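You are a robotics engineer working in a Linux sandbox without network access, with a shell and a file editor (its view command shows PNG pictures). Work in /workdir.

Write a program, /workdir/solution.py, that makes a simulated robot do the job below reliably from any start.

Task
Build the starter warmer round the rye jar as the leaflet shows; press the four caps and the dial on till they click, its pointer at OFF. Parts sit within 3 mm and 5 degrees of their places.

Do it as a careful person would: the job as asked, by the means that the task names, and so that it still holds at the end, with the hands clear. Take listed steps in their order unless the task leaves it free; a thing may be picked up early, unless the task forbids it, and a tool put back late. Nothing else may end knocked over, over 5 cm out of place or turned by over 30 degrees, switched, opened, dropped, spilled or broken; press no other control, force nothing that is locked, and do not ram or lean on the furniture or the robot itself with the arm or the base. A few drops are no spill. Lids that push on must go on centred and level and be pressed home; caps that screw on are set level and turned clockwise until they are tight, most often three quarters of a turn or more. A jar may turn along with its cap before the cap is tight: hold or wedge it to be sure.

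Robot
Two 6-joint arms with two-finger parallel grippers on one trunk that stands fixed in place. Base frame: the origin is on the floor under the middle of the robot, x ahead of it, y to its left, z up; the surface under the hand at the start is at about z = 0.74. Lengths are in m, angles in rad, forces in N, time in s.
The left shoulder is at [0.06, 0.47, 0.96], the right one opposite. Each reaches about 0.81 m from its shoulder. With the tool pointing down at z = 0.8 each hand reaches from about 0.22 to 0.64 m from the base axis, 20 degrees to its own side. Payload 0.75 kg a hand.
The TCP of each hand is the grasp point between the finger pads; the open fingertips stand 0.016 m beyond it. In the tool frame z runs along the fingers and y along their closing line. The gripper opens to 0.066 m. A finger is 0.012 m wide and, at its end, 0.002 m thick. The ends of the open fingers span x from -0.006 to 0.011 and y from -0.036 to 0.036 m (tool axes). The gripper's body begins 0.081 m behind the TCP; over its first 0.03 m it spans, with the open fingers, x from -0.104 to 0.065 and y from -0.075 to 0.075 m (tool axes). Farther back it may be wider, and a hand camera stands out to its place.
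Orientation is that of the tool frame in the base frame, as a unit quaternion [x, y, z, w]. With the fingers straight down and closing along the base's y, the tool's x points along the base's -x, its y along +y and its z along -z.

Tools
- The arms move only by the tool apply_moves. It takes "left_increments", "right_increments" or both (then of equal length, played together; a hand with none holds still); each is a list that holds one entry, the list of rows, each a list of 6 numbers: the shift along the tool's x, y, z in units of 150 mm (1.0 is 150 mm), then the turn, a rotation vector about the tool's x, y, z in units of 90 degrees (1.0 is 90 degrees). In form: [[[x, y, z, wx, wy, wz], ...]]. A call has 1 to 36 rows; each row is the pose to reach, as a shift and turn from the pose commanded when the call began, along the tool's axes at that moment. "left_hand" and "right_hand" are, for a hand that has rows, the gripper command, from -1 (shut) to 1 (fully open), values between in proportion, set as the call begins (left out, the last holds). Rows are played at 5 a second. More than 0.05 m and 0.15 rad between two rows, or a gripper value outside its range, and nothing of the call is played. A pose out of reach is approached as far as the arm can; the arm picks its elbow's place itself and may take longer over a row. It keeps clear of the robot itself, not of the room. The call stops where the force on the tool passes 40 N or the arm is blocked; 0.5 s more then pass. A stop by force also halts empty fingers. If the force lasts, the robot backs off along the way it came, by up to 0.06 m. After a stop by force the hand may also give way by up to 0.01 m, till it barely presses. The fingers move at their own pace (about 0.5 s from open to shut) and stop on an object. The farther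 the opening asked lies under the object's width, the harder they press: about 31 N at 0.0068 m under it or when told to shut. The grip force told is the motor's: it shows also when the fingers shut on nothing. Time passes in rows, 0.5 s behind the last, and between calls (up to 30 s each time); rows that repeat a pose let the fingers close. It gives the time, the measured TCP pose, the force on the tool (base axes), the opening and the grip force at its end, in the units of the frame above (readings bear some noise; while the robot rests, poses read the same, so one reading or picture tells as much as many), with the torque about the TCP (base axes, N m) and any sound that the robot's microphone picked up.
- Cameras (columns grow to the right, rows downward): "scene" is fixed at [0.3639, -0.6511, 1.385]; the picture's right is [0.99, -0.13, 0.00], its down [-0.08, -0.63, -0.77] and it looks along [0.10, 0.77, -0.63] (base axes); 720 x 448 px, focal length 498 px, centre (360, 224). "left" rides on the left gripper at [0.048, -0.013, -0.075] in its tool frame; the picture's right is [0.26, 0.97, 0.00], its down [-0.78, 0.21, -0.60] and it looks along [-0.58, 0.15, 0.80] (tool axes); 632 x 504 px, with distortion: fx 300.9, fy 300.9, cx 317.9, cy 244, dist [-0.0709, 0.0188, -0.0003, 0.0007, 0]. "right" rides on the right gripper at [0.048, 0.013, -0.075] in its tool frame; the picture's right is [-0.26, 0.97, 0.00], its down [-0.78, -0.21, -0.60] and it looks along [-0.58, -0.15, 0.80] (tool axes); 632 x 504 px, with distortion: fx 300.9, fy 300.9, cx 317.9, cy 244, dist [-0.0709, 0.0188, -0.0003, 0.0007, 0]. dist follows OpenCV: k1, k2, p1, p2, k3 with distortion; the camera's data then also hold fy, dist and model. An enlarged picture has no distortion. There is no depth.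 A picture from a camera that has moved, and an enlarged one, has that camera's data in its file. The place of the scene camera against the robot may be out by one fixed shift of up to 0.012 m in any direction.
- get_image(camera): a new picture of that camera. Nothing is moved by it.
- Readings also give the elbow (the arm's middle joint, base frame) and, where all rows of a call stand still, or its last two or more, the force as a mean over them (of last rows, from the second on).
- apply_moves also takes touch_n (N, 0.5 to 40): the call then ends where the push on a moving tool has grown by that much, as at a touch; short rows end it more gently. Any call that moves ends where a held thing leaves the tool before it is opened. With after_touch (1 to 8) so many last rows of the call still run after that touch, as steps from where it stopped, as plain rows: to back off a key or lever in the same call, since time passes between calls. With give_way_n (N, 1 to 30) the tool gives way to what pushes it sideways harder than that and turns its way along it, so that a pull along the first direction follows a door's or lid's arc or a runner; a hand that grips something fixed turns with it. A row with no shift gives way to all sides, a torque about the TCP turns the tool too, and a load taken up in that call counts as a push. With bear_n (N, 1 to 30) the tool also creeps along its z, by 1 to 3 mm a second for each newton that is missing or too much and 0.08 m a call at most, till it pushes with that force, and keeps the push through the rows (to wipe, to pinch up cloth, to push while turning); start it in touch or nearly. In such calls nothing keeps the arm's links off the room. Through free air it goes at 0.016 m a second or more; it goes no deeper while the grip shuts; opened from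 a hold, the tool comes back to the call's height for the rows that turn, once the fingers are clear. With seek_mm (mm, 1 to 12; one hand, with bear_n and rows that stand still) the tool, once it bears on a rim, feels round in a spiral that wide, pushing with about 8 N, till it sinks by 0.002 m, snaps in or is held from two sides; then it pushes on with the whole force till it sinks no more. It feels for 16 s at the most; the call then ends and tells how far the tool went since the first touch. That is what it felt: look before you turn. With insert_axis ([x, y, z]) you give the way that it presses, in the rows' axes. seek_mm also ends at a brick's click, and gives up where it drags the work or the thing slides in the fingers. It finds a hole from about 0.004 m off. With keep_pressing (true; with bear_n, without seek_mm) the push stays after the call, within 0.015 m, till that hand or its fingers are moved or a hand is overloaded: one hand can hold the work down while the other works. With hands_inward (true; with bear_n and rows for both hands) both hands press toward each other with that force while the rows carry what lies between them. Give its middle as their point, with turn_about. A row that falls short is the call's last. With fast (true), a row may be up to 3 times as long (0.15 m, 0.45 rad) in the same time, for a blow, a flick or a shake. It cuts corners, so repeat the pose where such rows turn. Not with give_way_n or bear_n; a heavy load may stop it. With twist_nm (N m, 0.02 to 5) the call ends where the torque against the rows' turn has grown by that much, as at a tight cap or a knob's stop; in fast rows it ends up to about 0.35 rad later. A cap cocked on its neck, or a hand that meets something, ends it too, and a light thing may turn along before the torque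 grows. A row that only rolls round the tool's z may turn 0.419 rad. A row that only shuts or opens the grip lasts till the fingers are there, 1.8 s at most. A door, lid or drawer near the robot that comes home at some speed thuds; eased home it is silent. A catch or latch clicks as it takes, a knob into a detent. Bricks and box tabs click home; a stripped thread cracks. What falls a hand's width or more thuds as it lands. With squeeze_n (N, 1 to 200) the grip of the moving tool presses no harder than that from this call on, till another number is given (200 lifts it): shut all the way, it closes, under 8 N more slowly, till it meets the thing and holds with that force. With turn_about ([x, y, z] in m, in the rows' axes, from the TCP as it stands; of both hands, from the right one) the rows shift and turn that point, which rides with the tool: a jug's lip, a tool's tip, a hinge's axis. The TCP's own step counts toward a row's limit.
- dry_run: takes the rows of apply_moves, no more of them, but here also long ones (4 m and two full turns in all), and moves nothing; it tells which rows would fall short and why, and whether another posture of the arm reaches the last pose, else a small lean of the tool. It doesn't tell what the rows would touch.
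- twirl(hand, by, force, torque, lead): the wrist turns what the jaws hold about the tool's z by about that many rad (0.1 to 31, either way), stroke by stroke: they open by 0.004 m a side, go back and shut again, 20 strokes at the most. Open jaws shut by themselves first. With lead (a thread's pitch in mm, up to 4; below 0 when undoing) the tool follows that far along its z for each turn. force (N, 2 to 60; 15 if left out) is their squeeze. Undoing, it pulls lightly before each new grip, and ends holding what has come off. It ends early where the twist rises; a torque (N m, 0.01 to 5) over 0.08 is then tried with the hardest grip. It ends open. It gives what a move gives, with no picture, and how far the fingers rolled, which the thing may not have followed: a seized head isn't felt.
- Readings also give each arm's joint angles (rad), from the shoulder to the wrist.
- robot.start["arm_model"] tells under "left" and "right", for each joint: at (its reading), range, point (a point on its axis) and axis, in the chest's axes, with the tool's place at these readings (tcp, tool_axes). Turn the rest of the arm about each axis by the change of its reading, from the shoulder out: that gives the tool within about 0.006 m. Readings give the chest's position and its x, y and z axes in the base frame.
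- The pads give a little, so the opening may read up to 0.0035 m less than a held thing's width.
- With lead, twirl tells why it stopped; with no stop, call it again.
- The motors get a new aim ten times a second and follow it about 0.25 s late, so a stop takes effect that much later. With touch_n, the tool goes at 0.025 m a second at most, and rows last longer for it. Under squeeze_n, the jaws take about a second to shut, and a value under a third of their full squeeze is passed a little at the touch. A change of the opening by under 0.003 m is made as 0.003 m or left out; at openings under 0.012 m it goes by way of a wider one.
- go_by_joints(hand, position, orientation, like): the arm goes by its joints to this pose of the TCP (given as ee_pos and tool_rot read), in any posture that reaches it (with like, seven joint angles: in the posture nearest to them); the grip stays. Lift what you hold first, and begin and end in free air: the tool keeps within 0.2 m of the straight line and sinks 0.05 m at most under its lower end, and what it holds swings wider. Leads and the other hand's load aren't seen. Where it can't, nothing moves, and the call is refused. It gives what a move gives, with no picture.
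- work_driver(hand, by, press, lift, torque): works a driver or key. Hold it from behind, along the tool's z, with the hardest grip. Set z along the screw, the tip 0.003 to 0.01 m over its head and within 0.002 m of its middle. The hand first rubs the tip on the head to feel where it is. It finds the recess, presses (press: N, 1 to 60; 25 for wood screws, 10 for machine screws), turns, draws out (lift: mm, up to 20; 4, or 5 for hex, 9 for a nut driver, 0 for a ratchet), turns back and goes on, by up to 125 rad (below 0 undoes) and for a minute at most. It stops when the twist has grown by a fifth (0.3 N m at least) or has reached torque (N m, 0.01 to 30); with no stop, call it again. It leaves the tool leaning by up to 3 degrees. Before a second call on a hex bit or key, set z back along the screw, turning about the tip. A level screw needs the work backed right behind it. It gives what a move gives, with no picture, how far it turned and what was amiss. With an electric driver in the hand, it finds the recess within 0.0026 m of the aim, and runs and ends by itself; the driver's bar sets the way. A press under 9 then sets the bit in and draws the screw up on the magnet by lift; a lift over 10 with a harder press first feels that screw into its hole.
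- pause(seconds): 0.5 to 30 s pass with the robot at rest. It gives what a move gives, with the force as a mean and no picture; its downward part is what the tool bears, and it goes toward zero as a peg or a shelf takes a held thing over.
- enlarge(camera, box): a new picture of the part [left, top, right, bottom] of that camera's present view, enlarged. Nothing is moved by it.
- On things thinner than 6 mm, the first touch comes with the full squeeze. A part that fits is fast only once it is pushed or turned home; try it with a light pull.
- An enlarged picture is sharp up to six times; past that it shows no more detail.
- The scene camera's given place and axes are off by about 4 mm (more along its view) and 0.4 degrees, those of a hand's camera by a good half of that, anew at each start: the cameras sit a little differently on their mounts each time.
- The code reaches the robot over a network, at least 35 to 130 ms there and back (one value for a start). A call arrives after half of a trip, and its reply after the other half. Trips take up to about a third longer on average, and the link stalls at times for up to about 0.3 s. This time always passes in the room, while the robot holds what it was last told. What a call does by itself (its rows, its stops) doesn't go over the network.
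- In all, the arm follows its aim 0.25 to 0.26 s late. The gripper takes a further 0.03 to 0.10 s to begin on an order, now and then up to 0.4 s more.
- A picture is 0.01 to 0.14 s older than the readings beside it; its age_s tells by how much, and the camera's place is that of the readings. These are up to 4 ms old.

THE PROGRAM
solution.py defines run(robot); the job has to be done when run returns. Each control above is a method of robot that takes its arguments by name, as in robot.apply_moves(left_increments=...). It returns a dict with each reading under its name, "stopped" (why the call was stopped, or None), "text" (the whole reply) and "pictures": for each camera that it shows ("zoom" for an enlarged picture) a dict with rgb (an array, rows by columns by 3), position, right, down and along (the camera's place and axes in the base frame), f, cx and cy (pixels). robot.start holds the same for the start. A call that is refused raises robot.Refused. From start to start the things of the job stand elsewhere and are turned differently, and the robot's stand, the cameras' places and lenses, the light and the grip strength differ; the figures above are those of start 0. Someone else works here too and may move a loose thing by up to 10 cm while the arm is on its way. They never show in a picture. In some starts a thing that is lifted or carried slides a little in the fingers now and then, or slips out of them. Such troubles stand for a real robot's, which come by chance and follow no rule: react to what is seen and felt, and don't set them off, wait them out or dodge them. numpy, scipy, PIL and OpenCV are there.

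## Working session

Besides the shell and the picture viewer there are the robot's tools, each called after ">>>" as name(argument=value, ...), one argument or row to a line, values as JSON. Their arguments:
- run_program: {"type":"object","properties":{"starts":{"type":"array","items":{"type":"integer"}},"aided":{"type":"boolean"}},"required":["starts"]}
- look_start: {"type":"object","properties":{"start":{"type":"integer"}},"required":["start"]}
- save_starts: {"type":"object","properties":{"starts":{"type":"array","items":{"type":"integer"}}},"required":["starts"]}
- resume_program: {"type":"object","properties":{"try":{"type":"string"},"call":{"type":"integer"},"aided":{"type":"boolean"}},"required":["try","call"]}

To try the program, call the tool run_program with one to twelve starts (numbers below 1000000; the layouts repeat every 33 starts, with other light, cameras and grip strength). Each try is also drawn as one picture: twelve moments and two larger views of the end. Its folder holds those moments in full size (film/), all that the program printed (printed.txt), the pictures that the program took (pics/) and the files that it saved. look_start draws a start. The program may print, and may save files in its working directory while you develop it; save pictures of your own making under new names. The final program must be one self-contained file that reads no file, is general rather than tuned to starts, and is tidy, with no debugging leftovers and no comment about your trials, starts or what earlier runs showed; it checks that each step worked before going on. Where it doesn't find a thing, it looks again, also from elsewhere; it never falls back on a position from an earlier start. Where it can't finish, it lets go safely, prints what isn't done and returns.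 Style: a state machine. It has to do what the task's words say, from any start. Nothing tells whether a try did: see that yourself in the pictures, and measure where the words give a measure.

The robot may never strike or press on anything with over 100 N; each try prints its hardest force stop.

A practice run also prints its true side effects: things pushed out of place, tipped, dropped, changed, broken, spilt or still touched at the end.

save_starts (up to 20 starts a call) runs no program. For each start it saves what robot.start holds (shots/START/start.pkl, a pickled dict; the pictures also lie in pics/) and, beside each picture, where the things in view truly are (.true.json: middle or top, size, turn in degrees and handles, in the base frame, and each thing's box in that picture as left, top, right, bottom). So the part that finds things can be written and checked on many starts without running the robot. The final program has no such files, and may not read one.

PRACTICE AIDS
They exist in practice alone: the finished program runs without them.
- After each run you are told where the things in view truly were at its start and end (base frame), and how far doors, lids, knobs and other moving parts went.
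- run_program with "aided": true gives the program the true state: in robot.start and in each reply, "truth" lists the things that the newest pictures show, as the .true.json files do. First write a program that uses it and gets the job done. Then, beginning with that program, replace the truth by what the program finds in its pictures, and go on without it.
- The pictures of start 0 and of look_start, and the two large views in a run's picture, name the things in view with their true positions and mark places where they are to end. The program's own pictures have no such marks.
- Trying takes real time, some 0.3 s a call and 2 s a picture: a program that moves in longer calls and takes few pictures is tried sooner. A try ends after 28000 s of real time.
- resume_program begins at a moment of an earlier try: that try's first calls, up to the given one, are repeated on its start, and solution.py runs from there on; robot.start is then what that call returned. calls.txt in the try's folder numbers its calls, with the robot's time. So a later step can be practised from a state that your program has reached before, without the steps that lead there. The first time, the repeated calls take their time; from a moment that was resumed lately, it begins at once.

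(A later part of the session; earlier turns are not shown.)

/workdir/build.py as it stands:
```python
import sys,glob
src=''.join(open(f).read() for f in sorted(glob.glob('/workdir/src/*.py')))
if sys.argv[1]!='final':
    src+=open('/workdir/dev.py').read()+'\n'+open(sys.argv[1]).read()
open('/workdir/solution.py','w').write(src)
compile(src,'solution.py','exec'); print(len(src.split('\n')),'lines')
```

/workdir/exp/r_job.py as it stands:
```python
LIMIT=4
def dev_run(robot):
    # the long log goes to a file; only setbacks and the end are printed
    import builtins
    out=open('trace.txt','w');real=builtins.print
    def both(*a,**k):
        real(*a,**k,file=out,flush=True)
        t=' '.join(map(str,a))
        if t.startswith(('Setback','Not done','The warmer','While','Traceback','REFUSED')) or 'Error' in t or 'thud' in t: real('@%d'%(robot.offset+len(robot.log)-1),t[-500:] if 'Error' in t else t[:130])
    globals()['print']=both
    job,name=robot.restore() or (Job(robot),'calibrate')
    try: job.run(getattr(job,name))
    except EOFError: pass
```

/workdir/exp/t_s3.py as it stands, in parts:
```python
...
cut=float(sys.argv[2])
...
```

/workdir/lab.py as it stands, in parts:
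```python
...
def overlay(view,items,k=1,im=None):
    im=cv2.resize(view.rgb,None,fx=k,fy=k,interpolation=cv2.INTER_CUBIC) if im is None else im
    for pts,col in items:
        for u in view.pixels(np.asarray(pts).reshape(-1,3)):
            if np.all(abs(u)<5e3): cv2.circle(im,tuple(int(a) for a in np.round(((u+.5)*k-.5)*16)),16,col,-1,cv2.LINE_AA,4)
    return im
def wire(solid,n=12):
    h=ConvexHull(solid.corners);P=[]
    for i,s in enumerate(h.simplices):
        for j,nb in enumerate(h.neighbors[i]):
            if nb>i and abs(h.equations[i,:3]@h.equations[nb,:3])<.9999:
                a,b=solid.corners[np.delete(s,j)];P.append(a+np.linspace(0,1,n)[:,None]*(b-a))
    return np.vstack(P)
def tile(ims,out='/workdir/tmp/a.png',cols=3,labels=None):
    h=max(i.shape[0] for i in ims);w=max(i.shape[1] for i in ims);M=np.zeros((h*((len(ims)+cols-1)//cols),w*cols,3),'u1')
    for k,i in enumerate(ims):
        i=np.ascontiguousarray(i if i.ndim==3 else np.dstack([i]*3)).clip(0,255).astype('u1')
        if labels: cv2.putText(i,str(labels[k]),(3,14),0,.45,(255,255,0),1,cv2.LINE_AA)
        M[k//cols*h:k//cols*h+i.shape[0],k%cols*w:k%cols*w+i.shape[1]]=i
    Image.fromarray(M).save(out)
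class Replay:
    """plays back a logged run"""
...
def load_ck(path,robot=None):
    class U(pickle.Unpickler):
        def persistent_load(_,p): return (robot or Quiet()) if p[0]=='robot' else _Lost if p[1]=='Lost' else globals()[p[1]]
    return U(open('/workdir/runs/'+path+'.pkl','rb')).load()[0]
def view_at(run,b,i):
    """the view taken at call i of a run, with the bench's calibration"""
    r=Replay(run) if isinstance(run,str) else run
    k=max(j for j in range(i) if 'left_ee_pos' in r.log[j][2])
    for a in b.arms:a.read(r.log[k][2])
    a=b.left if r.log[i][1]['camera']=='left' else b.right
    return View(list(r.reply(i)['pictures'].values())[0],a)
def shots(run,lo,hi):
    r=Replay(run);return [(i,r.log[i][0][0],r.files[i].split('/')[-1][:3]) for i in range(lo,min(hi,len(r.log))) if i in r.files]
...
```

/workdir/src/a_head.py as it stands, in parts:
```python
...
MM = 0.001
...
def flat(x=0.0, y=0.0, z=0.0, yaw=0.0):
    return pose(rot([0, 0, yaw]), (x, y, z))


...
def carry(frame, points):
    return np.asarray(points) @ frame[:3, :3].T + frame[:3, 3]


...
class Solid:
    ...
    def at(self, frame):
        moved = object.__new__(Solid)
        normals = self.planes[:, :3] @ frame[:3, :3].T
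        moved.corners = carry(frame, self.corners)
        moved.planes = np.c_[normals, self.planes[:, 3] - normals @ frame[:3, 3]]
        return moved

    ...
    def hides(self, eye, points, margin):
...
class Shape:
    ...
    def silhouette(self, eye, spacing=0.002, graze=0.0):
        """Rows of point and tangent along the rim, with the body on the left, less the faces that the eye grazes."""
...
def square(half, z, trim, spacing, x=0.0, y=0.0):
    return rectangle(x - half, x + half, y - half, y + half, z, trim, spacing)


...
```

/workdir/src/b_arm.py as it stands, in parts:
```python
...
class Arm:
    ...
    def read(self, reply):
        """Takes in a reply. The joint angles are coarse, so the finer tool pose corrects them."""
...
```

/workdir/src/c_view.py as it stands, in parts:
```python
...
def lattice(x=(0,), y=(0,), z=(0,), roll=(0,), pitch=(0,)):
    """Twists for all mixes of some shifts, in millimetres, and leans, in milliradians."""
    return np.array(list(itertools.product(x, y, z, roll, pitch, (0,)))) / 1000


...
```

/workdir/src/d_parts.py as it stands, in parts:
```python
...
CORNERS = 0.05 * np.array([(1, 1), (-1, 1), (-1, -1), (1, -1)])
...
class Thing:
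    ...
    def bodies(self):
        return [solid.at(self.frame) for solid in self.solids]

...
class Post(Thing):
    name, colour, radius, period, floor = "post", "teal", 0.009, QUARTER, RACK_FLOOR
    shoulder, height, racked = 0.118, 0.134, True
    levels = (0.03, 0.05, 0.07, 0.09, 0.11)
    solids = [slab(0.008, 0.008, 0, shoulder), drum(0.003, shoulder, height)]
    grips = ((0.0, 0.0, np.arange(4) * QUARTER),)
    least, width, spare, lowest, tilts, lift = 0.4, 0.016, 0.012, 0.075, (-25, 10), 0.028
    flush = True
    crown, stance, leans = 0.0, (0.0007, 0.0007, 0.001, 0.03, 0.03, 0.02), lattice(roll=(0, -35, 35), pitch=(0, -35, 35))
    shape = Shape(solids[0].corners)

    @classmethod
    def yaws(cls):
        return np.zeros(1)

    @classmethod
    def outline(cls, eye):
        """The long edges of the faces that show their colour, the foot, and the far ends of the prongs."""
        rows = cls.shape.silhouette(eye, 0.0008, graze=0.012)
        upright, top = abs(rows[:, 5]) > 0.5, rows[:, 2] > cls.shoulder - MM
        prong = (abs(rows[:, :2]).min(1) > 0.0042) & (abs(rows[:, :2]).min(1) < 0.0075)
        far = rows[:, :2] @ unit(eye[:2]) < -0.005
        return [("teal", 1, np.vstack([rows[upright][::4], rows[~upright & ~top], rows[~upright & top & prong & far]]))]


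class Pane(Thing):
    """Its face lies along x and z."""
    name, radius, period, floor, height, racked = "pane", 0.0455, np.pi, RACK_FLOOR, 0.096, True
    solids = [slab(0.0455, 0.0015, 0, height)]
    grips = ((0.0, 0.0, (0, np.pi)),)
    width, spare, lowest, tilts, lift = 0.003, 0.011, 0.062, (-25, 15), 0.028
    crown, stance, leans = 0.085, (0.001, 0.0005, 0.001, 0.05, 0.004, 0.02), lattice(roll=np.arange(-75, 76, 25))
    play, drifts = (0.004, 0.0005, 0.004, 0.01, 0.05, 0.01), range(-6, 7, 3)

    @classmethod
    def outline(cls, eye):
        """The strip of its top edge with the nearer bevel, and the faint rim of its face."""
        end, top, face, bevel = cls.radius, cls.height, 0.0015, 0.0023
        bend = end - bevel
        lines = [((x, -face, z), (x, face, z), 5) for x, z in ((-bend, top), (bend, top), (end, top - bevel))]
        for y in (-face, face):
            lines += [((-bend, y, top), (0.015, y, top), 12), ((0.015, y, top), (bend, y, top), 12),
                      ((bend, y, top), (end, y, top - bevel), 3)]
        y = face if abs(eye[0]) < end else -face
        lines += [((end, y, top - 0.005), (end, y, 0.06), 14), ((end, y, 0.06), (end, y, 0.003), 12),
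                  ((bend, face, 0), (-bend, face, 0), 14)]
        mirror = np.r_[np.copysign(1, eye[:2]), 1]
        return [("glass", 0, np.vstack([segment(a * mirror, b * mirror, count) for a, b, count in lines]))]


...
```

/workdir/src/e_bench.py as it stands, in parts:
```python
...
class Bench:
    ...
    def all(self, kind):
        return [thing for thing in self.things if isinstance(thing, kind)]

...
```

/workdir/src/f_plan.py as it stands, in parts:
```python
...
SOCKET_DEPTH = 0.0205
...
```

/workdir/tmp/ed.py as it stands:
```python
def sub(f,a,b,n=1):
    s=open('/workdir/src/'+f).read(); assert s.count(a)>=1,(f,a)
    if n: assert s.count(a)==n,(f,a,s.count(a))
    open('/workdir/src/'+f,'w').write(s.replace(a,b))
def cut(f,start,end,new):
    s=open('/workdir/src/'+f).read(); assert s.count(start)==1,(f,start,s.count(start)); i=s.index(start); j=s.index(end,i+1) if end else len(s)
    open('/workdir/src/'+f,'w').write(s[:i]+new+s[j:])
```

```bash
cd /workdir && cut -c1-220 runs/028_start5/trace.txt
```

```text
@252 365s choose
pick dial left tilt 15 cost 1.7 [0.377 0.217] -> [ 0.424 -0.031] -55
   sight dial [  0.8   0.2   0.2  -2.4   0.7 103.4] 1.0 94
   glide -1.2,-1.8,12/2 -0.6,-1.8,10/2 -0.2,-1.1,9/2 0.2,-0.6,9/1 0.1,0.1,7/2 0.6,-0.2,6/2 0.4,-0.3,5/2 0.4,-0.2,2/2 0.2,-0.1,0/1
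   sight dial [ 0.  -0.  -0.3 -1.  -0.4 18.3] 0.99 95
   grip [-0.3 -0.3 -0.6  5.3  0.9  3.6] 25.7
   hold [ 0.2 -0.2  0.1 -3.5 -7.2 11. ] 0.98 62
   base [-0.4 -0.   0.  -0.8  0.4  0.4] 0.9 65 2
   hold [-0.1 -0.1  0.2 -2.3 -5.   8.2] 0.97 61
   base [ 0.2  0.2  0.  -0.9  0.5 -0.9] 0.93 62 2
   glide 0.3,0.4,18/2 -0.1,0.9,16/2 -0.7,0.7,14/1 -0.9,1.0,13/1 -0.6,0.3,11/2 -0.4,-0.4,10/2 -0.1,-0.6,9/4 0.1,-0.6,7/4 0.1,-0.7,6/4 0.2,-0.5,5/4 0.2,-0.5,2/6 0.2,-0.6,2/8
   down 0.5 [-6.   7.9  7.6]
   base [-0.2 -0.2  0.1 -1.   0.4 -0.7] 0.91 78 2
   check [0.1 0.4 1.5 1.3 0.  4.3] 0.98 92
push dial left tilt 15 cost 1.7 [ 0.423 -0.031] -> [ 0.424 -0.031] -0
   sight dial [-0.  -0.1  0.2 -1.6 -0.4 -0.1] 1.0 94
   glide 0.8,-1.4,16/1 0.2,0.3,11/2 -0.4,0.9,10/1 0.1,0.2,9/1 0.1,0.3,6/0 0.3,0.0,6/2 1.1,-0.9,5/2 1.0,-0.7,4/1 0.6,-0.1,1/10
   bear 10 [ 4.5 -6.1 13.8] [-0.3  0.8 -0.1]
   [304 413.1s] heard: snap
   bear 15 [  9.5 -11.3  18.8] [-0.9  1.5 -1.2]
   base [ 0.   0.2  0.3 -1.   0.6  0.4] 0.95 73 2
   check [0.2 0.6 0.3 0.7 0.  9.6] 0.98 92
@308 416s choose
pick heat plate left tilt -0 cost 0.1 [0.368 0.3  ] -> [0.384 0.06 ] -28
   sight heat plate [-0.9 -0.  -0.4 -0.3  0.4 -0. ] 1.0 72
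   glide -0.0,-0.2,12/2 -0.4,0.1,10/3 -0.1,-0.3,9/2 -0.1,-0.4,7/2 1.0,1.2,5/2 -0.2,-0.5,2/3 -0.1,-0.4,0/1
   sight heat plate [ 0.   0.2 -0.6 -0.5  1.4 -0. ] 0.99 71
   grip [-0.1 -0.6 -0.6 -4.   0.3 -2.4] 57.0
   hold [-0.2 -0.1  0.8 16.  12.9 -0.1] 0.5 30
   base [ 0.4 -0.5 -0.1  0.3  0.3  0.5] 0.98 104 2
   hold [ 0.1  0.1 -0.4  5.5  6.2 -0. ] 0.52 31
   base [-0.1  0.1  0.2  0.5  0.4 -0.5] 0.98 100 2
   glide 0.1,0.2,12/1 0.6,-0.7,11/0 0.8,-1.1,10/1 -1.0,1.6,8/1 -0.9,1.4,8/1 -1.2,1.6,6/1 -0.7,0.4,5/-0 0.2,-0.7,3/1 0.6,-1.0,2/0 0.5,-0.9,2/3 0.5,-0.8,2/10
   down -0.3 [ 0.7 -0.1  9.8]
   base [-0.1 -0.2 -0.4  0.1  0.6 -1.3] 0.98 111 2
   check [-0.3  0.2 -0.5  2.3  0.   0. ] 0.88 63
@341 447s choose
pick jar right tilt 35 cost 6.8 [ 0.666 -0.116] -> [0.384 0.06 ] 63
   sight jar [-0.2  0.4 -0.5  0.1 -1.7 -3.1] 0.93 52
   glide -6.2,-2.2,10/1 -2.9,-0.2,11/1 -4.1,-0.6,6/1 -3.9,-0.6,6/2 -0.8,0.4,8/2 0.1,-0.1,8/2 -0.0,-0.4,6/2 0.4,-0.5,3/2 0.8,-0.3,1/2 1.1,-0.2,0/2
   sight jar [-0.5 -0.4 -0.3 -1.3 -0.4  1.4] 0.98 55
   grip [ -1.1  -0.6   1.    3.3 -54.9   6.3] 52.400000000000006
   hold [ 0.1  0.2 -0.2  0.6 -7.5 -1.7] 0.97 38
   base [-0.   0.6  0.1  0.1 -0.1  2. ] 0.96 47 2
   hold [-0.  -0.   0.   0.2 -0.4 -0.7] 0.95 37
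   base [-0.3 -0.1  0.4  0.2 -0.2  1.2] 0.93 43 2
   glide 2.5,1.7,12/1 1.3,0.4,9/1 0.1,-0.5,5/-1 -0.2,-0.4,4/1 -0.2,-0.2,4/0 0.3,0.3,2/0 0.4,0.7,0/1
   base [ 0.4  0.4  0.1  0.4 -0.6  0.4] 0.93 53 2
   check [0.5 0.6 0.2 1.3 0.  0. ] 0.95 53
@374 486s choose
```

```bash
cd /workdir && python3 build.py exp/r_job.py
```

```text
2232 lines
```

>>> run_program(
  starts=[3,5,7,8,10,11],
)

```text
start 3: the program ran to its end; ended at 1292 s after 1067 calls; force stops 0; side effects: none; picture: runs/029_start3/film.png
truly, at the start (base frame, m): warmer base middle [0.496, 0.053, 0.762], turned -88.0 degrees; heat plate middle [0.343, 0.099, 0.746], turned -85.0 degrees; rye starter jar middle [0.549, -0.214, 0.778], turned 86.0 degrees; corner post middle [0.325, 0.324, 0.813], turned -86.0 degrees; warmer pane middle [0.467, 0.225, 0.794], turned -101.0 degrees; corner post middle [0.375, 0.327, 0.813], turned -86.0 degrees; warmer pane middle [0.511, 0.216, 0.794], turned -101.0 degrees; corner post middle [0.425, 0.33, 0.813], turned -86.0 degrees; warmer pane middle [0.555, 0.208, 0.794], turned -101.0 degrees; corner post middle [0.475, 0.333, 0.813], turned -86.0 degrees; warmer pane middle [0.599, 0.199, 0.794], turned -101.0 degrees; top frame middle [0.444, -0.101, 0.744], turned -92.0 degrees; warmer lid middle [0.682, -0.264, 0.755], turned 147.0 degrees; post cap middle [0.301, 0.009, 0.746], turned -75.0 degrees; post cap middle [0.291, -0.047, 0.746], turned 113.0 degrees; post cap middle [0.294, -0.103, 0.746], turned 129.0 degrees
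truly, at the end (base frame, m): warmer base middle [0.356, 0.041, 0.762], turned 0.0 degrees; rye starter jar middle [0.356, 0.07, 0.823], turned 117.0 degrees; corner post middle [0.306, 0.12, 0.818], turned 180.0 degrees; warmer pane middle [0.356, 0.02, 0.821], turned 180.0 degrees; corner post middle [0.406, 0.12, 0.818], turned 180.0 degrees; warmer pane middle [0.406, 0.07, 0.821], turned -90.0 degrees; corner post middle [0.306, 0.02, 0.818], turned 180.0 degrees; warmer pane middle [0.306, 0.071, 0.821], turned -90.0 degrees; corner post middle [0.406, 0.02, 0.818], turned 180.0 degrees; warmer pane middle [0.356, 0.12, 0.821], turned -180.0 degrees; top frame middle [0.356, 0.07, 0.873], turned 90.0 degrees; warmer lid middle [0.355, 0.071, 0.886], turned -180.0 degrees; post cap middle [0.306, 0.02, 0.884], turned -28.0 degrees; post cap middle [0.406, 0.12, 0.884], turned 142.0 degrees; post cap middle [0.406, 0.019, 0.884], turned 69.0 degrees; post cap middle [0.306, 0.12, 0.884], turned -159.0 degrees
@809 Setback: the top frame does not sit right.
@1067 The warmer is built.

start 5: the program ran to its end; ended at 649 s after 513 calls; force stops 0; side effects: none; picture: runs/029_start5/film.png
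truly, at the start (base frame, m): warmer base middle [0.553, 0.032, 0.762], turned -95.0 degrees; heat plate middle [0.355, 0.027, 0.746], turned -158.0 degrees; rye starter jar middle [0.668, -0.113, 0.778], turned 150.0 degrees; corner post middle [0.507, 0.306, 0.813], turned -87.0 degrees; warmer pane middle [0.501, 0.189, 0.794], turned -88.0 degrees; corner post middle [0.557, 0.309, 0.813], turned -87.0 degrees; warmer pane middle [0.546, 0.191, 0.794], turned -88.0 degrees; corner post middle [0.607, 0.312, 0.813], turned -87.0 degrees; warmer pane middle [0.591, 0.193, 0.794], turned -88.0 degrees; corner post middle [0.656, 0.314, 0.813], turned -87.0 degrees; warmer pane middle [0.636, 0.195, 0.794], turned -88.0 degrees; top frame middle [0.537, -0.196, 0.744], turned -111.0 degrees; warmer lid middle [0.679, -0.217, 0.755], turned 7.0 degrees; post cap middle [0.416, -0.051, 0.746], turned -162.0 degrees; post cap middle [0.34, -0.096, 0.746], turned -99.0 degrees; post cap middle [0.352, -0.164, 0.746], turned -148.0 degrees
truly, at the end (base frame, m): warmer base middle [0.395, 0.046, 0.762], turned -3.0 degrees; heat plate middle [0.396, 0.075, 0.779], turned -177.0 degrees; rye starter jar middle [0.395, 0.075, 0.823], turned -153.0 degrees; corner post middle [0.443, 0.022, 0.818], turned -3.0 degrees; warmer pane middle [0.466, 0.202, 0.794], turned -87.0 degrees; corner post middle [0.344, 0.027, 0.818], turned 177.0 degrees; warmer pane middle [0.51, 0.206, 0.794], turned -87.0 degrees; corner post middle [0.448, 0.122, 0.818], turned -93.0 degrees; warmer pane middle [0.556, 0.207, 0.794], turned -87.0 degrees; corner post middle [0.653, 0.315, 0.813], turned -87.0 degrees; warmer pane middle [0.601, 0.209, 0.794], turned -87.0 degrees; top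 frame middle [0.537, -0.196, 0.744], turned -111.0 degrees; warmer lid middle [0.679, -0.217, 0.755], turned 7.0 degrees; post cap middle [0.382, -0.225, 0.746], turned -163.0 degrees; post cap middle [0.34, -0.096, 0.746], turned -99.0 degrees; post cap middle [0.352, -0.164, 0.746], turned -148.0 degrees
@370 Setback: the post is not where it was.
@378 Setback: the post is not where it was.
@386 Setback: the post is not where it was.
@394 Setback: the post is not where it was.
@513 Setback: the post is not where it was.

start 7: the program ran to its end; ended at 1347 s after 1185 calls; force stops 0; side effects: none; picture: runs/029_start7/film.png
truly, at the start (base frame, m): warmer base middle [0.447, 0.054, 0.762], turned -88.0 degrees; heat plate middle [0.335, 0.209, 0.746], turned -38.0 degrees; rye starter jar middle [0.649, 0.09, 0.778], turned -85.0 degrees; corner post middle [0.48, 0.346, 0.813], turned -84.0 degrees; warmer pane middle [0.454, 0.23, 0.794], turned -90.0 degrees; corner post middle [0.529, 0.352, 0.813], turned -84.0 degrees; warmer pane middle [0.499, 0.23, 0.794], turned -90.0 degrees; corner post middle [0.579, 0.358, 0.813], turned -84.0 degrees; warmer pane middle [0.544, 0.23, 0.794], turned -90.0 degrees; corner post middle [0.629, 0.363, 0.813], turned -84.0 degrees; warmer pane middle [0.589, 0.229, 0.794], turned -90.0 degrees; top frame middle [0.442, -0.115, 0.744], turned -90.0 degrees; warmer lid middle [0.638, -0.094, 0.755], turned -2.0 degrees; post cap middle [0.31, 0.051, 0.746], turned -66.0 degrees; post cap middle [0.28, -0.076, 0.746], turned -10.0 degrees; post cap middle [0.302, -0.178, 0.746], turned -79.0 degrees
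truly, at the end (base frame, m): warmer base middle [0.343, 0.02, 0.762], turned 4.0 degrees; heat plate middle [0.342, 0.049, 0.779], turned -154.0 degrees; rye starter jar middle [0.341, 0.049, 0.823], turned -64.0 degrees; corner post middle [0.387, 0.102, 0.818], turned -176.0 degrees; warmer pane middle [0.345, -0.001, 0.821], turned -176.0 degrees; corner post middle [0.295, -0.005, 0.818], turned -176.0 degrees; warmer pane middle [0.391, 0.053, 0.821], turned -85.0 degrees; corner post middle [0.395, 0.002, 0.818], turned -176.0 degrees; warmer pane middle [0.291, 0.046, 0.821], turned -85.0 degrees; corner post middle [0.287, 0.095, 0.818], turned -176.0 degrees; warmer pane middle [0.337, 0.099, 0.821], turned -176.0 degrees; top frame middle [0.341, 0.049, 0.874], turned -86.0 degrees; warmer lid middle [0.342, 0.049, 0.887], turned 4.0 degrees; post cap middle [0.395, 0.002, 0.884], turned -48.0 degrees; post cap middle [0.287, 0.095, 0.884], turned 112.0 degrees; post cap middle [0.295, -0.005, 0.884], turned -60.0 degrees
@192 Setback: the base is not where it was.
@1185 The warmer is built.

start 8: the program ran to its end; ended at 813 s after 591 calls; force stops 0; side effects: none; picture: runs/029_start8/film.png
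truly, at the start (base frame, m): warmer base middle [0.429, 0.088, 0.762], turned -87.0 degrees; heat plate middle [0.28, 0.219, 0.746], turned -24.0 degrees; rye starter jar middle [0.585, -0.025, 0.778], turned -37.0 degrees; corner post middle [0.39, 0.343, 0.813], turned -91.0 degrees; warmer pane middle [0.411, 0.236, 0.794], turned -90.0 degrees; corner post middle [0.44, 0.342, 0.813], turned -91.0 degrees; warmer pane middle [0.456, 0.236, 0.794], turned -90.0 degrees; corner post middle [0.49, 0.341, 0.813], turned -91.0 degrees; warmer pane middle [0.501, 0.236, 0.794], turned -90.0 degrees; corner post middle [0.54, 0.34, 0.813], turned -91.0 degrees; warmer pane middle [0.546, 0.236, 0.794], turned -90.0 degrees; top frame middle [0.426, -0.28, 0.744], turned -100.0 degrees; warmer lid middle [0.425, -0.08, 0.755], turned -125.0 degrees; post cap middle [0.282, -0.01, 0.746], turned -113.0 degrees; post cap middle [0.268, 0.071, 0.746], turned 70.0 degrees; post cap middle [0.274, -0.151, 0.746], turned -55.0 degrees
truly, at the end (base frame, m): warmer base middle [0.322, 0.071, 0.762], turned -163.0 degrees; heat plate middle [0.331, 0.044, 0.779], turned -52.0 degrees; rye starter jar middle [0.334, 0.04, 0.823], turned -46.0 degrees; corner post middle [0.245, 0.056, 0.807], turned -69.0 degrees; warmer pane middle [0.411, 0.236, 0.794], turned -90.0 degrees; corner post middle [0.364, 0.106, 0.818], turned -163.0 degrees; warmer pane middle [0.456, 0.236, 0.794], turned -90.0 degrees; corner post middle [0.297, -0.019, 0.818], turned -163.0 degrees; warmer pane middle [0.501, 0.236, 0.794], turned -90.0 degrees; corner post middle [0.393, 0.01, 0.818], turned -163.0 degrees; warmer pane middle [0.546, 0.236, 0.794], turned -90.0 degrees; top frame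 middle [0.426, -0.28, 0.744], turned -100.0 degrees; warmer lid middle [0.385, -0.148, 0.755], turned -126.0 degrees; post cap middle [0.496, -0.156, 0.746], turned -158.0 degrees; post cap middle [0.292, -0.213, 0.746], turned 160.0 degrees; post cap middle [0.274, -0.151, 0.746], turned -55.0 degrees
@56 Setback: the lid is not where it was.
@491 Setback: the post does not sit right.
@504 Setback: the fingers are not round the middle of the post.
@519 Setback: the fingers are not round the middle of the post.
@591 Setback: the post is not in its place.

start 10: the program ran to its end; ended at 1365 s after 1109 calls; force stops 0; side effects: none; picture: runs/029_start10/film.png
truly, at the start (base frame, m): warmer base middle [0.44, 0.172, 0.762], turned -87.0 degrees; heat plate middle [0.272, 0.265, 0.746], turned -17.0 degrees; rye starter jar middle [0.594, 0.056, 0.778], turned 177.0 degrees; corner post middle [0.418, 0.459, 0.813], turned -88.0 degrees; warmer pane middle [0.512, 0.335, 0.794], turned -97.0 degrees; corner post middle [0.468, 0.461, 0.813], turned -88.0 degrees; warmer pane middle [0.556, 0.33, 0.794], turned -97.0 degrees; corner post middle [0.518, 0.463, 0.813], turned -88.0 degrees; warmer pane middle [0.601, 0.324, 0.794], turned -97.0 degrees; corner post middle [0.568, 0.464, 0.813], turned -88.0 degrees; warmer pane middle [0.646, 0.319, 0.794], turned -97.0 degrees; top frame middle [0.441, -0.028, 0.744], turned 2.0 degrees; warmer lid middle [0.555, -0.166, 0.755], turned 20.0 degrees; post cap middle [0.306, 0.114, 0.746], turned -34.0 degrees; post cap middle [0.331, 0.015, 0.746], turned 39.0 degrees; post cap middle [0.379, 0.067, 0.746], turned -4.0 degrees
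truly, at the end (base frame, m): warmer base middle [0.352, 0.096, 0.762], turned -177.0 degrees; rye starter jar middle [0.353, 0.068, 0.823], turned -151.0 degrees; warmer pane middle [0.357, 0.018, 0.821], turned -177.0 degrees; corner post middle [0.307, 0.015, 0.818], turned -177.0 degrees; warmer pane middle [0.404, 0.07, 0.821], turned -87.0 degrees; corner post middle [0.407, 0.02, 0.818], turned -177.0 degrees; warmer pane middle [0.304, 0.065, 0.821], turned -87.0 degrees; corner post middle [0.401, 0.12, 0.818], turned -177.0 degrees; warmer pane middle [0.351, 0.117, 0.821], turned -177.0 degrees; top frame middle [0.354, 0.068, 0.873], turned 93.0 degrees; warmer lid middle [0.355, 0.068, 0.886], turned 93.0 degrees; post cap middle [0.407, 0.02, 0.884], turned 176.0 degrees; post cap middle [0.401, 0.12, 0.884], turned 44.0 degrees; post cap middle [0.307, 0.015, 0.884], turned -4.0 degrees; post cap middle [0.301, 0.115, 0.884], turned -164.0 degrees; green mailer left front ear middle [0.32, -0.446, 0.741], turned to -0.0 degrees (shut 90.0, open 0.0)
truly, parts that move: green mailer left front ear turns from 90 (shut) to 0 (open) degrees: -0 at the start, -0 to -0 on the way, -0 at the end
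@664 Setback: the pane does not sit right.
@869 Setback: the top frame does not sit right.
@1109 The warmer is built.

start 11: the program ran to its end; ended at 1193 s after 1010 calls; force stops 0; side effects: none; picture: runs/029_start11/film.png
truly, at the start (base frame, m): warmer base middle [0.483, 0.085, 0.762], turned -91.0 degrees; heat plate middle [0.324, 0.134, 0.746], turned -165.0 degrees; rye starter jar middle [0.623, -0.093, 0.778], turned 65.0 degrees; warmer pane middle [0.416, 0.239, 0.794], turned -94.0 degrees; corner post middle [0.471, 0.336, 0.813], turned -90.0 degrees; warmer pane middle [0.461, 0.236, 0.794], turned -94.0 degrees; corner post middle [0.521, 0.336, 0.813], turned -90.0 degrees; warmer pane middle [0.506, 0.233, 0.794], turned -94.0 degrees; corner post middle [0.571, 0.336, 0.813], turned -90.0 degrees; warmer pane middle [0.551, 0.231, 0.794], turned -94.0 degrees; top frame middle [0.455, -0.088, 0.744], turned -162.0 degrees; warmer lid middle [0.55, -0.285, 0.755], turned 165.0 degrees; post cap middle [0.409, -0.209, 0.746], turned -130.0 degrees; post cap middle [0.323, -0.1, 0.746], turned -98.0 degrees; post cap middle [0.357, -0.214, 0.746], turned -147.0 degrees; post cap middle [0.338, -0.327, 0.746], turned 173.0 degrees
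truly, at the end (base frame, m): warmer base middle [0.344, 0.034, 0.762], turned 7.0 degrees; heat plate middle [0.341, 0.062, 0.779], turned 97.0 degrees; rye starter jar middle [0.34, 0.062, 0.823], turned 85.0 degrees; corner post middle [0.285, 0.106, 0.818], turned -173.0 degrees; warmer pane middle [0.346, 0.012, 0.821], turned -173.0 degrees; corner post middle [0.384, 0.118, 0.818], turned -173.0 degrees; warmer pane middle [0.39, 0.068, 0.821], turned -83.0 degrees; corner post middle [0.297, 0.007, 0.818], turned -173.0 degrees; warmer pane middle [0.291, 0.056, 0.821], turned -83.0 degrees; corner post middle [0.396, 0.018, 0.818], turned -173.0 degrees; warmer pane middle [0.335, 0.112, 0.821], turned -173.0 degrees; top frame middle [0.341, 0.063, 0.873], turned -173.0 degrees; warmer lid middle [0.341, 0.062, 0.886], turned -173.0 degrees; post cap middle [0.396, 0.018, 0.884], turned -153.0 degrees; post cap middle [0.384, 0.118, 0.884], turned -50.0 degrees; post cap middle [0.285, 0.106, 0.884], turned -61.0 degrees
@550 Setback: the fingers are not round the middle of the pane.
@1010 The warmer is built.
```

```bash
cd /workdir; awk '/^@35[0-9]|^@36[0-9]/{p=1} p' runs/029_start5/trace.txt | grep -vE "glide|hold|^   base|down|grip" | cut -c1-150 | head -14; tail -8 runs/029_start5/trace.txt | cut -c1-150;  echo ==8; awk '/^@4[4-9][0-9]/{p=1} p' runs/029_start8/trace.txt | cut -c1-250 | head -75
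```

```text
@367 481s choose
pick post left tilt -10 cost 1.1 [0.509 0.304] -> [0.442 0.022] 83
   sight post rack [  1.    0.7  -1.3  -0.6   0.1 -14.1] 0.84 52
   sight post [-0.  -0.  -1.4  2.4 -2.5 -0.3] 1.0 8
Setback: the post is not where it was.
@370 489s recover
@376 495s choose
pick post left tilt -10 cost 1.1 [0.509 0.304] -> [0.442 0.022] 84
   sight post rack [ 2.2  0.8 -1.  -0.1 -0.1  7.9] 0.86 49
   sight post [ 0.  -0.  -1.   2.5  1.1 -0.6] 1.0 8
Setback: the post is not where it was.
@378 498s recover
@384 505s choose
pick post left tilt -10 cost 1.1 [0.509 0.304] -> [0.442 0.022] 84
   base [ 0.2  0.  -0.4  1.3  0.6  0.8] 0.92 111 2
   check [ 0.4  0.  -1.9  1.4  0.   4.4] 0.9 64
@511 642s choose
pick post left tilt -20 cost 5.3 [0.654 0.312] -> [0.348 0.127] 84
   sight post rack [ 0.5 -0.3  2.4 -1.8  0.3  3.5] 0.98 42
   sight post [ 0.   0.   2.6 -2.  -0.  -0.2] 1.0 8
Setback: the post is not where it was.
@513 649s recover
==8
@449 593s choose
pick post left tilt -5 cost 0.2 [0.381 0.344] -> [0.26  0.077] 18
   sight post rack [ 0.2  0.3  1.1  0.9 -0.7  4.8] 0.84 81
   sight post [-0.1 -0.3 -0.5 -4.5  3.2 -7.3] 0.66 46
   glide 0.2,0.0,12/1 -1.0,0.2,9/0 -0.2,-0.3,9/2 0.1,-0.5,7/1 1.2,-0.3,5/2 1.2,-0.5,4/2 0.0,0.0,2/2 0.3,-0.2,0/2
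   sight post rack [-1.   0.3 -0.5 -0.6 -0.2 -8.1] 0.82 83
   sight post [-0.1  0.3 -1.1 -2.6  5.7  7.3] 0.92 66
   grip [-0.8  0.3 -0.8  0.4  6.  -0.1] 15.2
   hold [-0.3 -0.   0.  -2.1 -5.2 -3.9] 0.74 78
   base [ 0.1 -0.2 -0.3 -0.4 -0.9  2.7] 0.94 129 2
   hold [-0.   0.   0.  -0.4 -0.5 -2. ] 0.76 81
   base [-0.1  0.1 -0.2  0.1 -1.1  0.7] 0.94 122 2
   glide 0.4,1.0,27/2 0.3,0.6,27/2 -0.1,1.2,26/2 -0.2,1.2,26/1 -0.4,-0.6,26/1 -0.5,-0.5,25/2 -0.6,-0.2,25/2 0.0,-1.3,24/2 0.1,-0.8,23/3 0.1,-0.4,20/1 -0.1,0.0,19/4 0.0,0.2,17/2 0.2,0.2,13/2 0.4,0.5,8/2 0.4,0.2,7/2 0.6,0.3,5/2 0.6,0.3,2/3 0.6,0.1,1/1 
   down -1.5 [1.1 1.1 9.9]
   base [-0.2  0.2 -0.1  1.1  0.5 -1.5] 0.77 174 2
   check [  -6.7    1.5    0.     1.8   -0.  -207.2] 0.61 43
Setback: the post does not sit right.
@491 633s recover
@491 633s choose
reseat post left tilt -5 cost 0.2 [0.267 0.077] -> [0.261 0.077] 12
   sight post [  1.8  -9.8  -0.   -0.1   1.7 -17.5] 0.53 38
   glide 2.2,-0.3,13/2 0.7,-0.2,11/2 -0.2,-0.3,9/2 -0.6,0.0,7/2 -0.1,0.0,5/2 -0.0,-0.2,3/1 0.1,0.1,1/3 0.2,0.1,-0/3
   sight post [-1.9  9.2  0.2  0.   1.9 25.8] 0.51 37
Setback: the fingers are not round the middle of the post.
@504 646s recover
@506 649s choose
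reseat post left tilt -5 cost 0.2 [0.268 0.077] -> [0.261 0.077] 11
   sight post [-0.1 -0.1 -0.   3.3  2.8  0. ] 0.44 31
   glide 1.0,0.7,12/2 0.3,0.7,10/2 0.4,0.5,10/3 -0.5,0.1,8/2 -0.1,-0.4,5/2 -0.3,-0.6,4/2 -0.3,-0.2,2/3 -0.4,0.4,-0/2
   sight post [ 0.9 -4.4  0.6 -0.4  4.   5.5] 0.66 48
Setback: the fingers are not round the middle of the post.
@519 660s recover
@521 664s choose
reseat post left tilt -5 cost 0.2 [0.272 0.079] -> [0.261 0.077] 11
   sight post [ 0.6  1.8  0.  -1.5 -3.1  1.4] 0.46 33
   glide 0.5,0.6,12/2 0.2,0.5,10/2 0.1,-0.1,8/3 0.1,-0.3,5/2 0.4,-0.5,4/2 -0.4,-0.7,3/1 -0.7,-0.3,0/3
   sight post [-0.7 -0.7  3.6  1.3  4.1 28.3] 0.67 50
   grip [ 1.1  0.4  3.3 -0.7  0.6 26.2] 15.2
   hold [  1.1  -0.8   3.2   7.7 -11.1   7. ] 0.61 65
   base [ 0.2 -0.1 -0.3 -0.1 -1.3  1.5] 0.87 115 2
   hold [-0.4  0.  -1.1  7.8 16.8  6.4] 0.62 66
   base [ 0.1 -0.1 -0.2 -0.  -0.9  0.6] 0.94 119 2
   [545 693.5s] the left tool went since the first touch: [-0.006, 0.0022, -0.0008]
   glide 0.1,-1.1,32/2 -1.1,-0.2,28/1 -1.3,0.7,27/1 -0.9,1.2,25/1 0.0,-0.2,25/8
   seek [ 6.6  6.7 22.7 26.2 21.3  2.1]
   down 22.7 [ 4.7 -5.9  4.4]
   hold [  5.2  -0.9   0.6   6.2 -35.7  -4.8] 0.53 55
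   base [ 0.2 -0.  -0.3  0.2 -0.9 -0.7] 0.96 116 2
   [556 718.7s] the left tool went since the first touch: [-0.0047, -0.0031, -0.0026]
   glide -2.6,-1.7,30/2 -0.7,-1.1,29/3 -0.8,-0.7,27/2 0.4,-0.0,26/2 0.4,-0.5,25/4 1.0,-1.4,25/9
   seek [ -3.    9.2  19.9 -41.8  23.   26. ]
   down 19.9 [ 4.4 -4.9  3.9]
   hold [ -2.    0.4  -0.6 -20.8  26.1   2. ] 0.52 55
   base [-0.3  0.1 -0.2  0.1 -0.5  0.1] 0.9 109 2
   [572 747.7s] the left tool went since the first touch: [-0.0057, -0.0041, -0.0026]
   glide -3.9,1.6,29/1 -2.2,0.1,27/1 -1.7,0.5,27/1 -0.3,-0.8,26/1 0.1,-1.2,26/1 -0.7,0.3,25/1 -0.0,-0.3,25/2 1.0,0.0,24/1 0.6,0.3,23/1 0.9,-0.5,22/1 1.0,-0.7,22/10
   seek [-3.7 10.  17.7 18.5  3.8 69.6]
   [574 766.2s] the left tool went since the first touch: [-0.0024, -0.0053, -0.002]
   seek [-17.   18.7  15.2   6.5  66.5 109.6]
   down 15.3 [ 2.2 -1.4 16.1]
   hold [  4.   -0.3   1.2   6.2 -87.6   1.2] 0.52 53
   base [ 0.2 -0.3 -0.3  0.2 -0.8  0.8] 0.99 114 2
   [584 791.5s] the left tool went since the first touch: [-0.0054, -0.0031, -0.0027]
   glide -0.4,-0.4,22/1 -0.1,-0.6,21/2 0.0,0.0,19/2 -0.0,0.0,17/2 0.3,-0.9,17/8
   seek [ -2.1   9.4  12.  -89.7  11.7  56.8]
   [586 807.0s] the left tool went since the first touch: [-0.0045, -0.0113, -0.0341] | stopped in row 1 (left hand): it sank and bears again, or is held from two sides; the commanded pose is now the measured one
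   seek [-15.7  17.  -21.9 -92.7  46.2  61.3]
   down -21.9 [ 2.1 -3.6  1.2]
   base [-0.2  0.6 -0.1  0.  -0.4 -0.6] 0.83 167 2
   check [  1.8   5.   -0.    0.3   0.  123.1] 0.04 3
Setback: the post is not in its place.
@591 812s recover
```

```bash
cd /workdir && cat > exp/t_v1.py <<'E'
exec(open('/workdir/lab.py').read())
ims=[];lab=[]
r=Replay('029_start5');job,_=load_ck('029_start5/ck_367');b=job.bench
p=min(b.all(Post),key=lambda t:np.hypot(*(t.frame[:2,3]-(.509,.304))))
i=shots('029_start5',368,371)[0][0];v=view_at(r,b,i)
ims.append(overlay(v,[(wire(s),(255,0,0)) for s in p.bodies()]+[(wire(s),(0,0,255)) for s in v.fingers]));lab.append(i)
r=Replay('029_start8');job,_=load_ck('029_start8/ck_449');b=job.bench
S=shots('029_start8',470,506);print(S)
for i,k,_ in S:
    v=view_at(r,b,i);F=b.base.frame@flat(*CORNERS[min(range(4),key=lambda k:np.hypot(*(carry(b.base.frame,[*CORNERS[k],0])[:2]-(.26,.077))))],-SOCKET_DEPTH)
    ims.append(overlay(v,[(wire(s.at(F)),(255,0,0)) for s in Post.solids[:1]]) if i>480 else v.rgb);lab.append(i)
tile(ims[:6],labels=lab)
E
python3 exp/t_v1.py
```

```text
[(490, 'g', '533'), (491, 'e', '534'), (493, 'e', '536'), (504, 'e', '548')]
```

View /workdir/tmp/a.png

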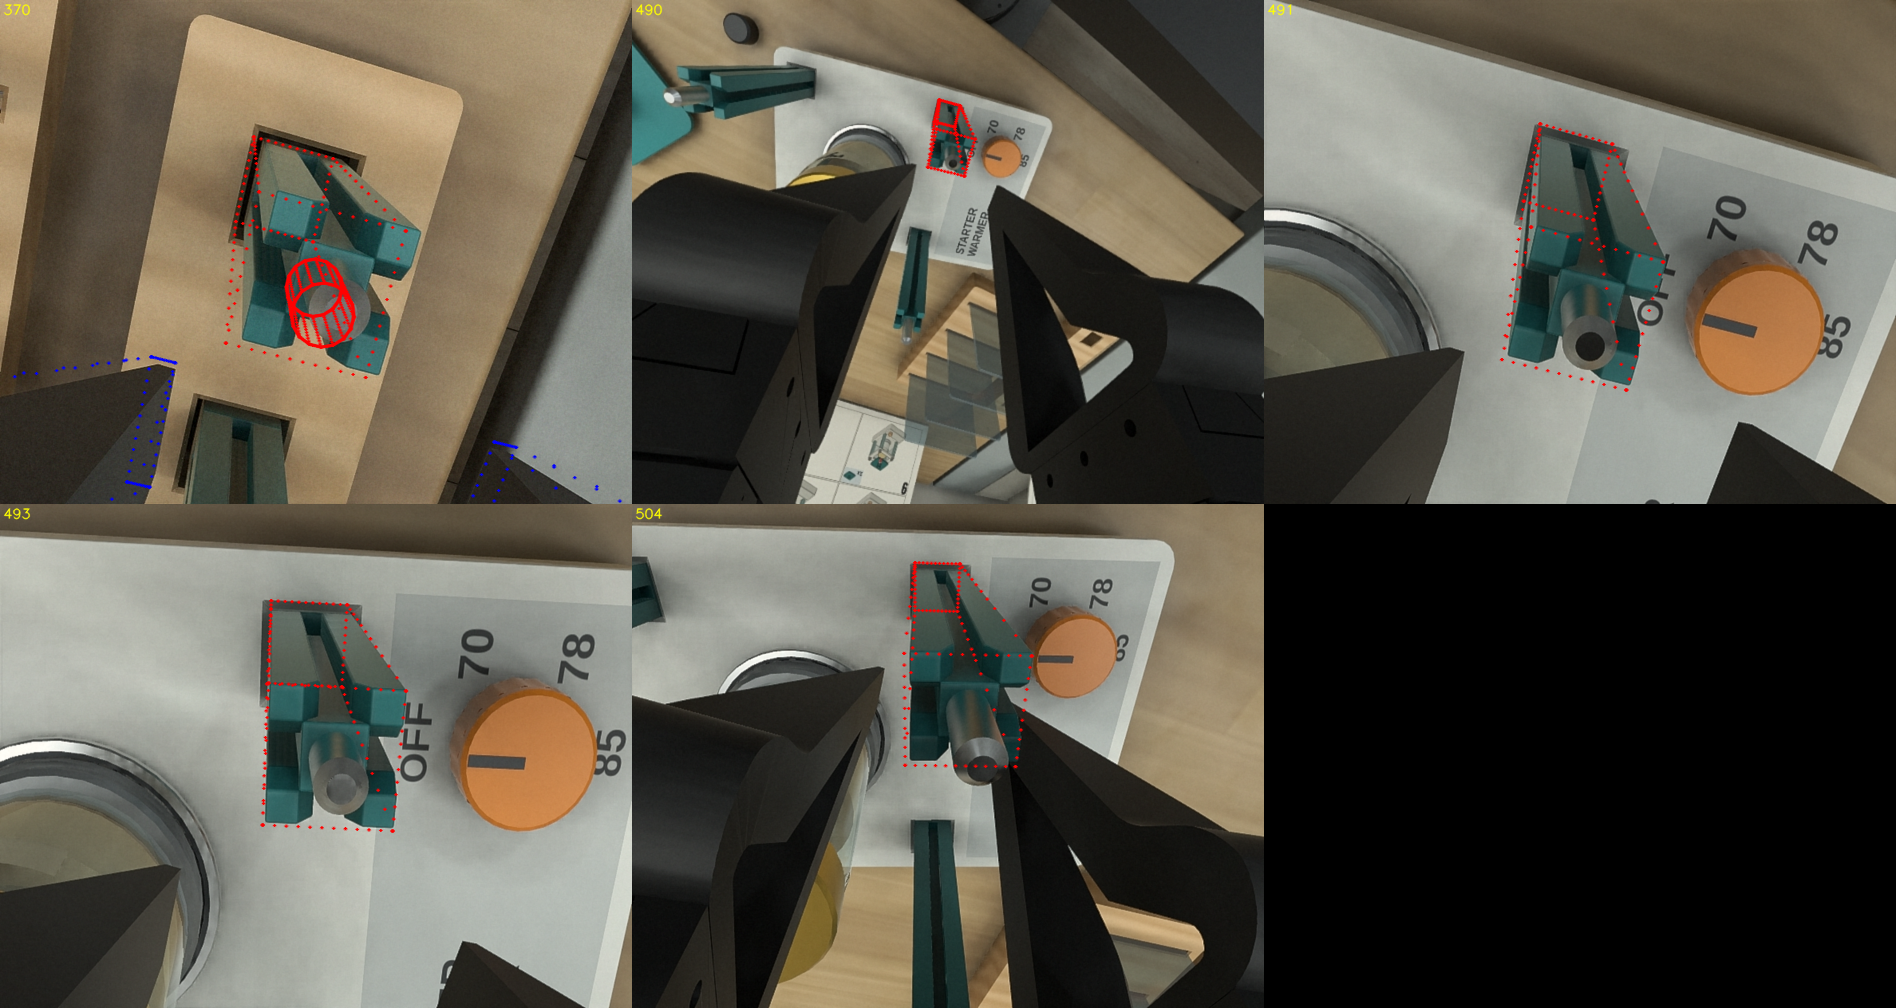

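```bash
cd /workdir && python3 - <<'E'
exec(open('/workdir/tmp/ed.py').read())
cut('d_parts.py','''        """The long edges of the faces that show their colour, the foot''','class Pane(Thing)','''        """The outer edges of the prongs' tops, and the rim of those faces that show their colour."""
        sides, tops = cls.shape.silhouette(eye, 0.003, graze=0.02), square(0.0079, cls.shoulder, 0.0007, 0.0007)
        tops = tops[(abs(tops[:, :2]).min(1) > 0.0044) & ~cls.solids[1].hides(eye, tops[:, :3], 0.0005)]
        return [("teal", 1, np.vstack([tops, sides[sides[:, 2] < cls.shoulder - MM]]))]


''')
sub('d_parts.py','crown, stance, leans = 0.0, (0.0007, 0.0007, 0.001, 0.03, 0.03, 0.02), lattice(roll=(0, -35, 35), pitch=(0, -35, 35))','crown, stance, leans = 0.117, (0.0003, 0.0003, 0.001, 0.03, 0.03, 0.03), lattice(roll=(0, -30, 30), pitch=(0, -30, 30))')
E
python3 exp/mk_sights.py post 029 026_start6 026_start5 && python3 exp/t_s3.py post .117 | cut -c1-170 | awk '{print $1,$2,$3,$10,$11,"|",$16,$17,$18,$19,$20,"||",$26,$27,"|",$31,$32,$33,$34,$35,$36}'
```

```text
38
26 5 58 1.00 57 | 0 1 -3 1.00 30 || 1.00 42 | -1.3 6 3 11 0.93 27
26 5 421 0.91 59 | 3 0 -1 1.00 26 || 0.88 30 | 0.2 -0 0 5 0.80 24
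26 5 464 0.88 67 | -10 10 33 1.00 30 || 1.00 39 | -1.1 -5 11 34 0.90 26
26 5 500 0.64 61 | 1 1 -4 1.00 29 || 0.81 46 | 0.3 5 1 -7 1.00 29
26 5 540 0.92 46 | 7 -4 1 1.00 31 || 1.00 53 | -1.0 8 -4 3 0.83 25
26 6 371 0.99 78 | 0 1 3 1.00 30 || 0.95 35 | -1.3 0 2 5 0.80 24
26 6 388 1.00 81 | 1 0 1 1.00 30 || 0.98 45 | -1.3 0 2 -2 0.79 23
26 6 424 0.66 58 | -0 2 -0 1.00 30 || 0.84 51 | -1.7 5 2 -6 0.86 25
26 6 456 1.00 51 | 1 -0 2 1.00 30 || 0.99 67 | 1.4 -20 -11 13 0.60 18
26 6 494 0.93 42 | 3 -1 -1 1.00 30 || 0.98 55 | -1.6 4 0 5 0.84 26
29 10 393 0.98 63 | -0 2 0 1.00 30 || 0.97 36 | -0.8 -1 2 2 0.83 24
29 10 428 0.88 76 | -1 1 -1 1.00 30 || 0.96 47 | -0.9 1 2 -3 1.00 28
29 10 463 0.98 46 | 1 0 -2 1.00 29 || 1.00 58 | -1.2 4 2 -4 1.00 29
29 10 504 0.64 54 | -2 3 -6 1.00 30 || 0.84 68 | -0.1 -1 2 -6 1.00 28
29 11 380 0.98 45 | 1 -1 -1 1.00 30 || 1.00 42 | -1.3 7 1 -2 0.93 28
29 11 416 0.87 78 | -1 -0 1 1.00 31 || 0.91 53 | -0.8 5 -1 -15 1.00 29
29 11 455 0.76 60 | -2 2 -15 1.00 30 || 0.96 75 | -0.8 4 -0 -9 1.00 29
29 11 497 0.78 68 | -1 2 -16 1.00 30 || 0.76 96 | -0.3 4 2 -10 1.00 29
29 3 375 0.98 41 | -1 -1 0 1.00 30 || 1.00 42 | -0.9 0 0 -5 0.90 26
29 3 420 0.88 75 | -2 0 -2 1.00 30 || 0.88 51 | -0.6 3 -0 -12 0.97 28
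29 3 460 0.88 76 | -1 0 -3 1.00 30 || 0.92 72 | -0.7 2 -0 -10 1.00 29
29 3 504 0.79 65 | -2 2 -13 1.00 30 || 0.60 72 | 0.4 2 1 -11 0.93 27
29 5 367 0.84 52 | 1 -4 -2 1.00 32 ||   |      
29 5 376 0.86 49 | 1 0 -11 1.00 32 ||   |      
29 5 384 0.83 52 | 1 -4 -2 1.00 32 ||   |      
29 5 392 0.90 60 | 2 2 -13 1.00 32 ||   |      
29 5 400 0.91 60 | 2 2 -12 1.00 32 || 0.86 38 | 0.5 0 2 -3 1.00 26
29 5 435 1.00 68 | 1 1 -2 1.00 30 || 0.97 57 | -0.9 4 1 6 0.86 25
29 5 473 0.99 70 | 1 -0 -2 1.00 30 || 1.00 60 | -1.2 7 2 9 0.97 29
29 5 511 0.98 42 | 2 -3 -1 1.00 32 ||   |      
29 7 523 1.00 66 | 0 1 2 0.87 26 || 0.97 30 | -1.2 0 1 -3 0.61 17
29 7 565 0.92 65 | 0 1 -1 1.00 30 || 0.98 42 | -1.7 7 2 -2 0.76 22
29 7 604 0.79 64 | -0 3 -15 1.00 30 || 0.92 60 | -1.7 7 2 -5 0.86 25
29 7 639 1.00 50 | 2 -0 -3 0.94 29 || 1.00 55 | -1.8 6 0 -4 0.69 18
29 8 334 0.98 43 | -0 1 -2 1.00 30 || 0.98 42 | -1.2 3 3 -4 0.90 26
29 8 374 0.86 72 | -2 2 -1 1.00 30 || 1.00 45 | -1.1 3 3 -2 1.00 29
29 8 412 0.85 69 | -2 2 1 1.00 30 || 0.96 54 | -0.8 1 3 4 0.90 26
29 8 449 0.84 81 | -5 3 -4 1.00 32 || 0.82 83 | 0.3 -7 3 -2 1.00 28
0 25.75552725791931    |      ||   |      
```

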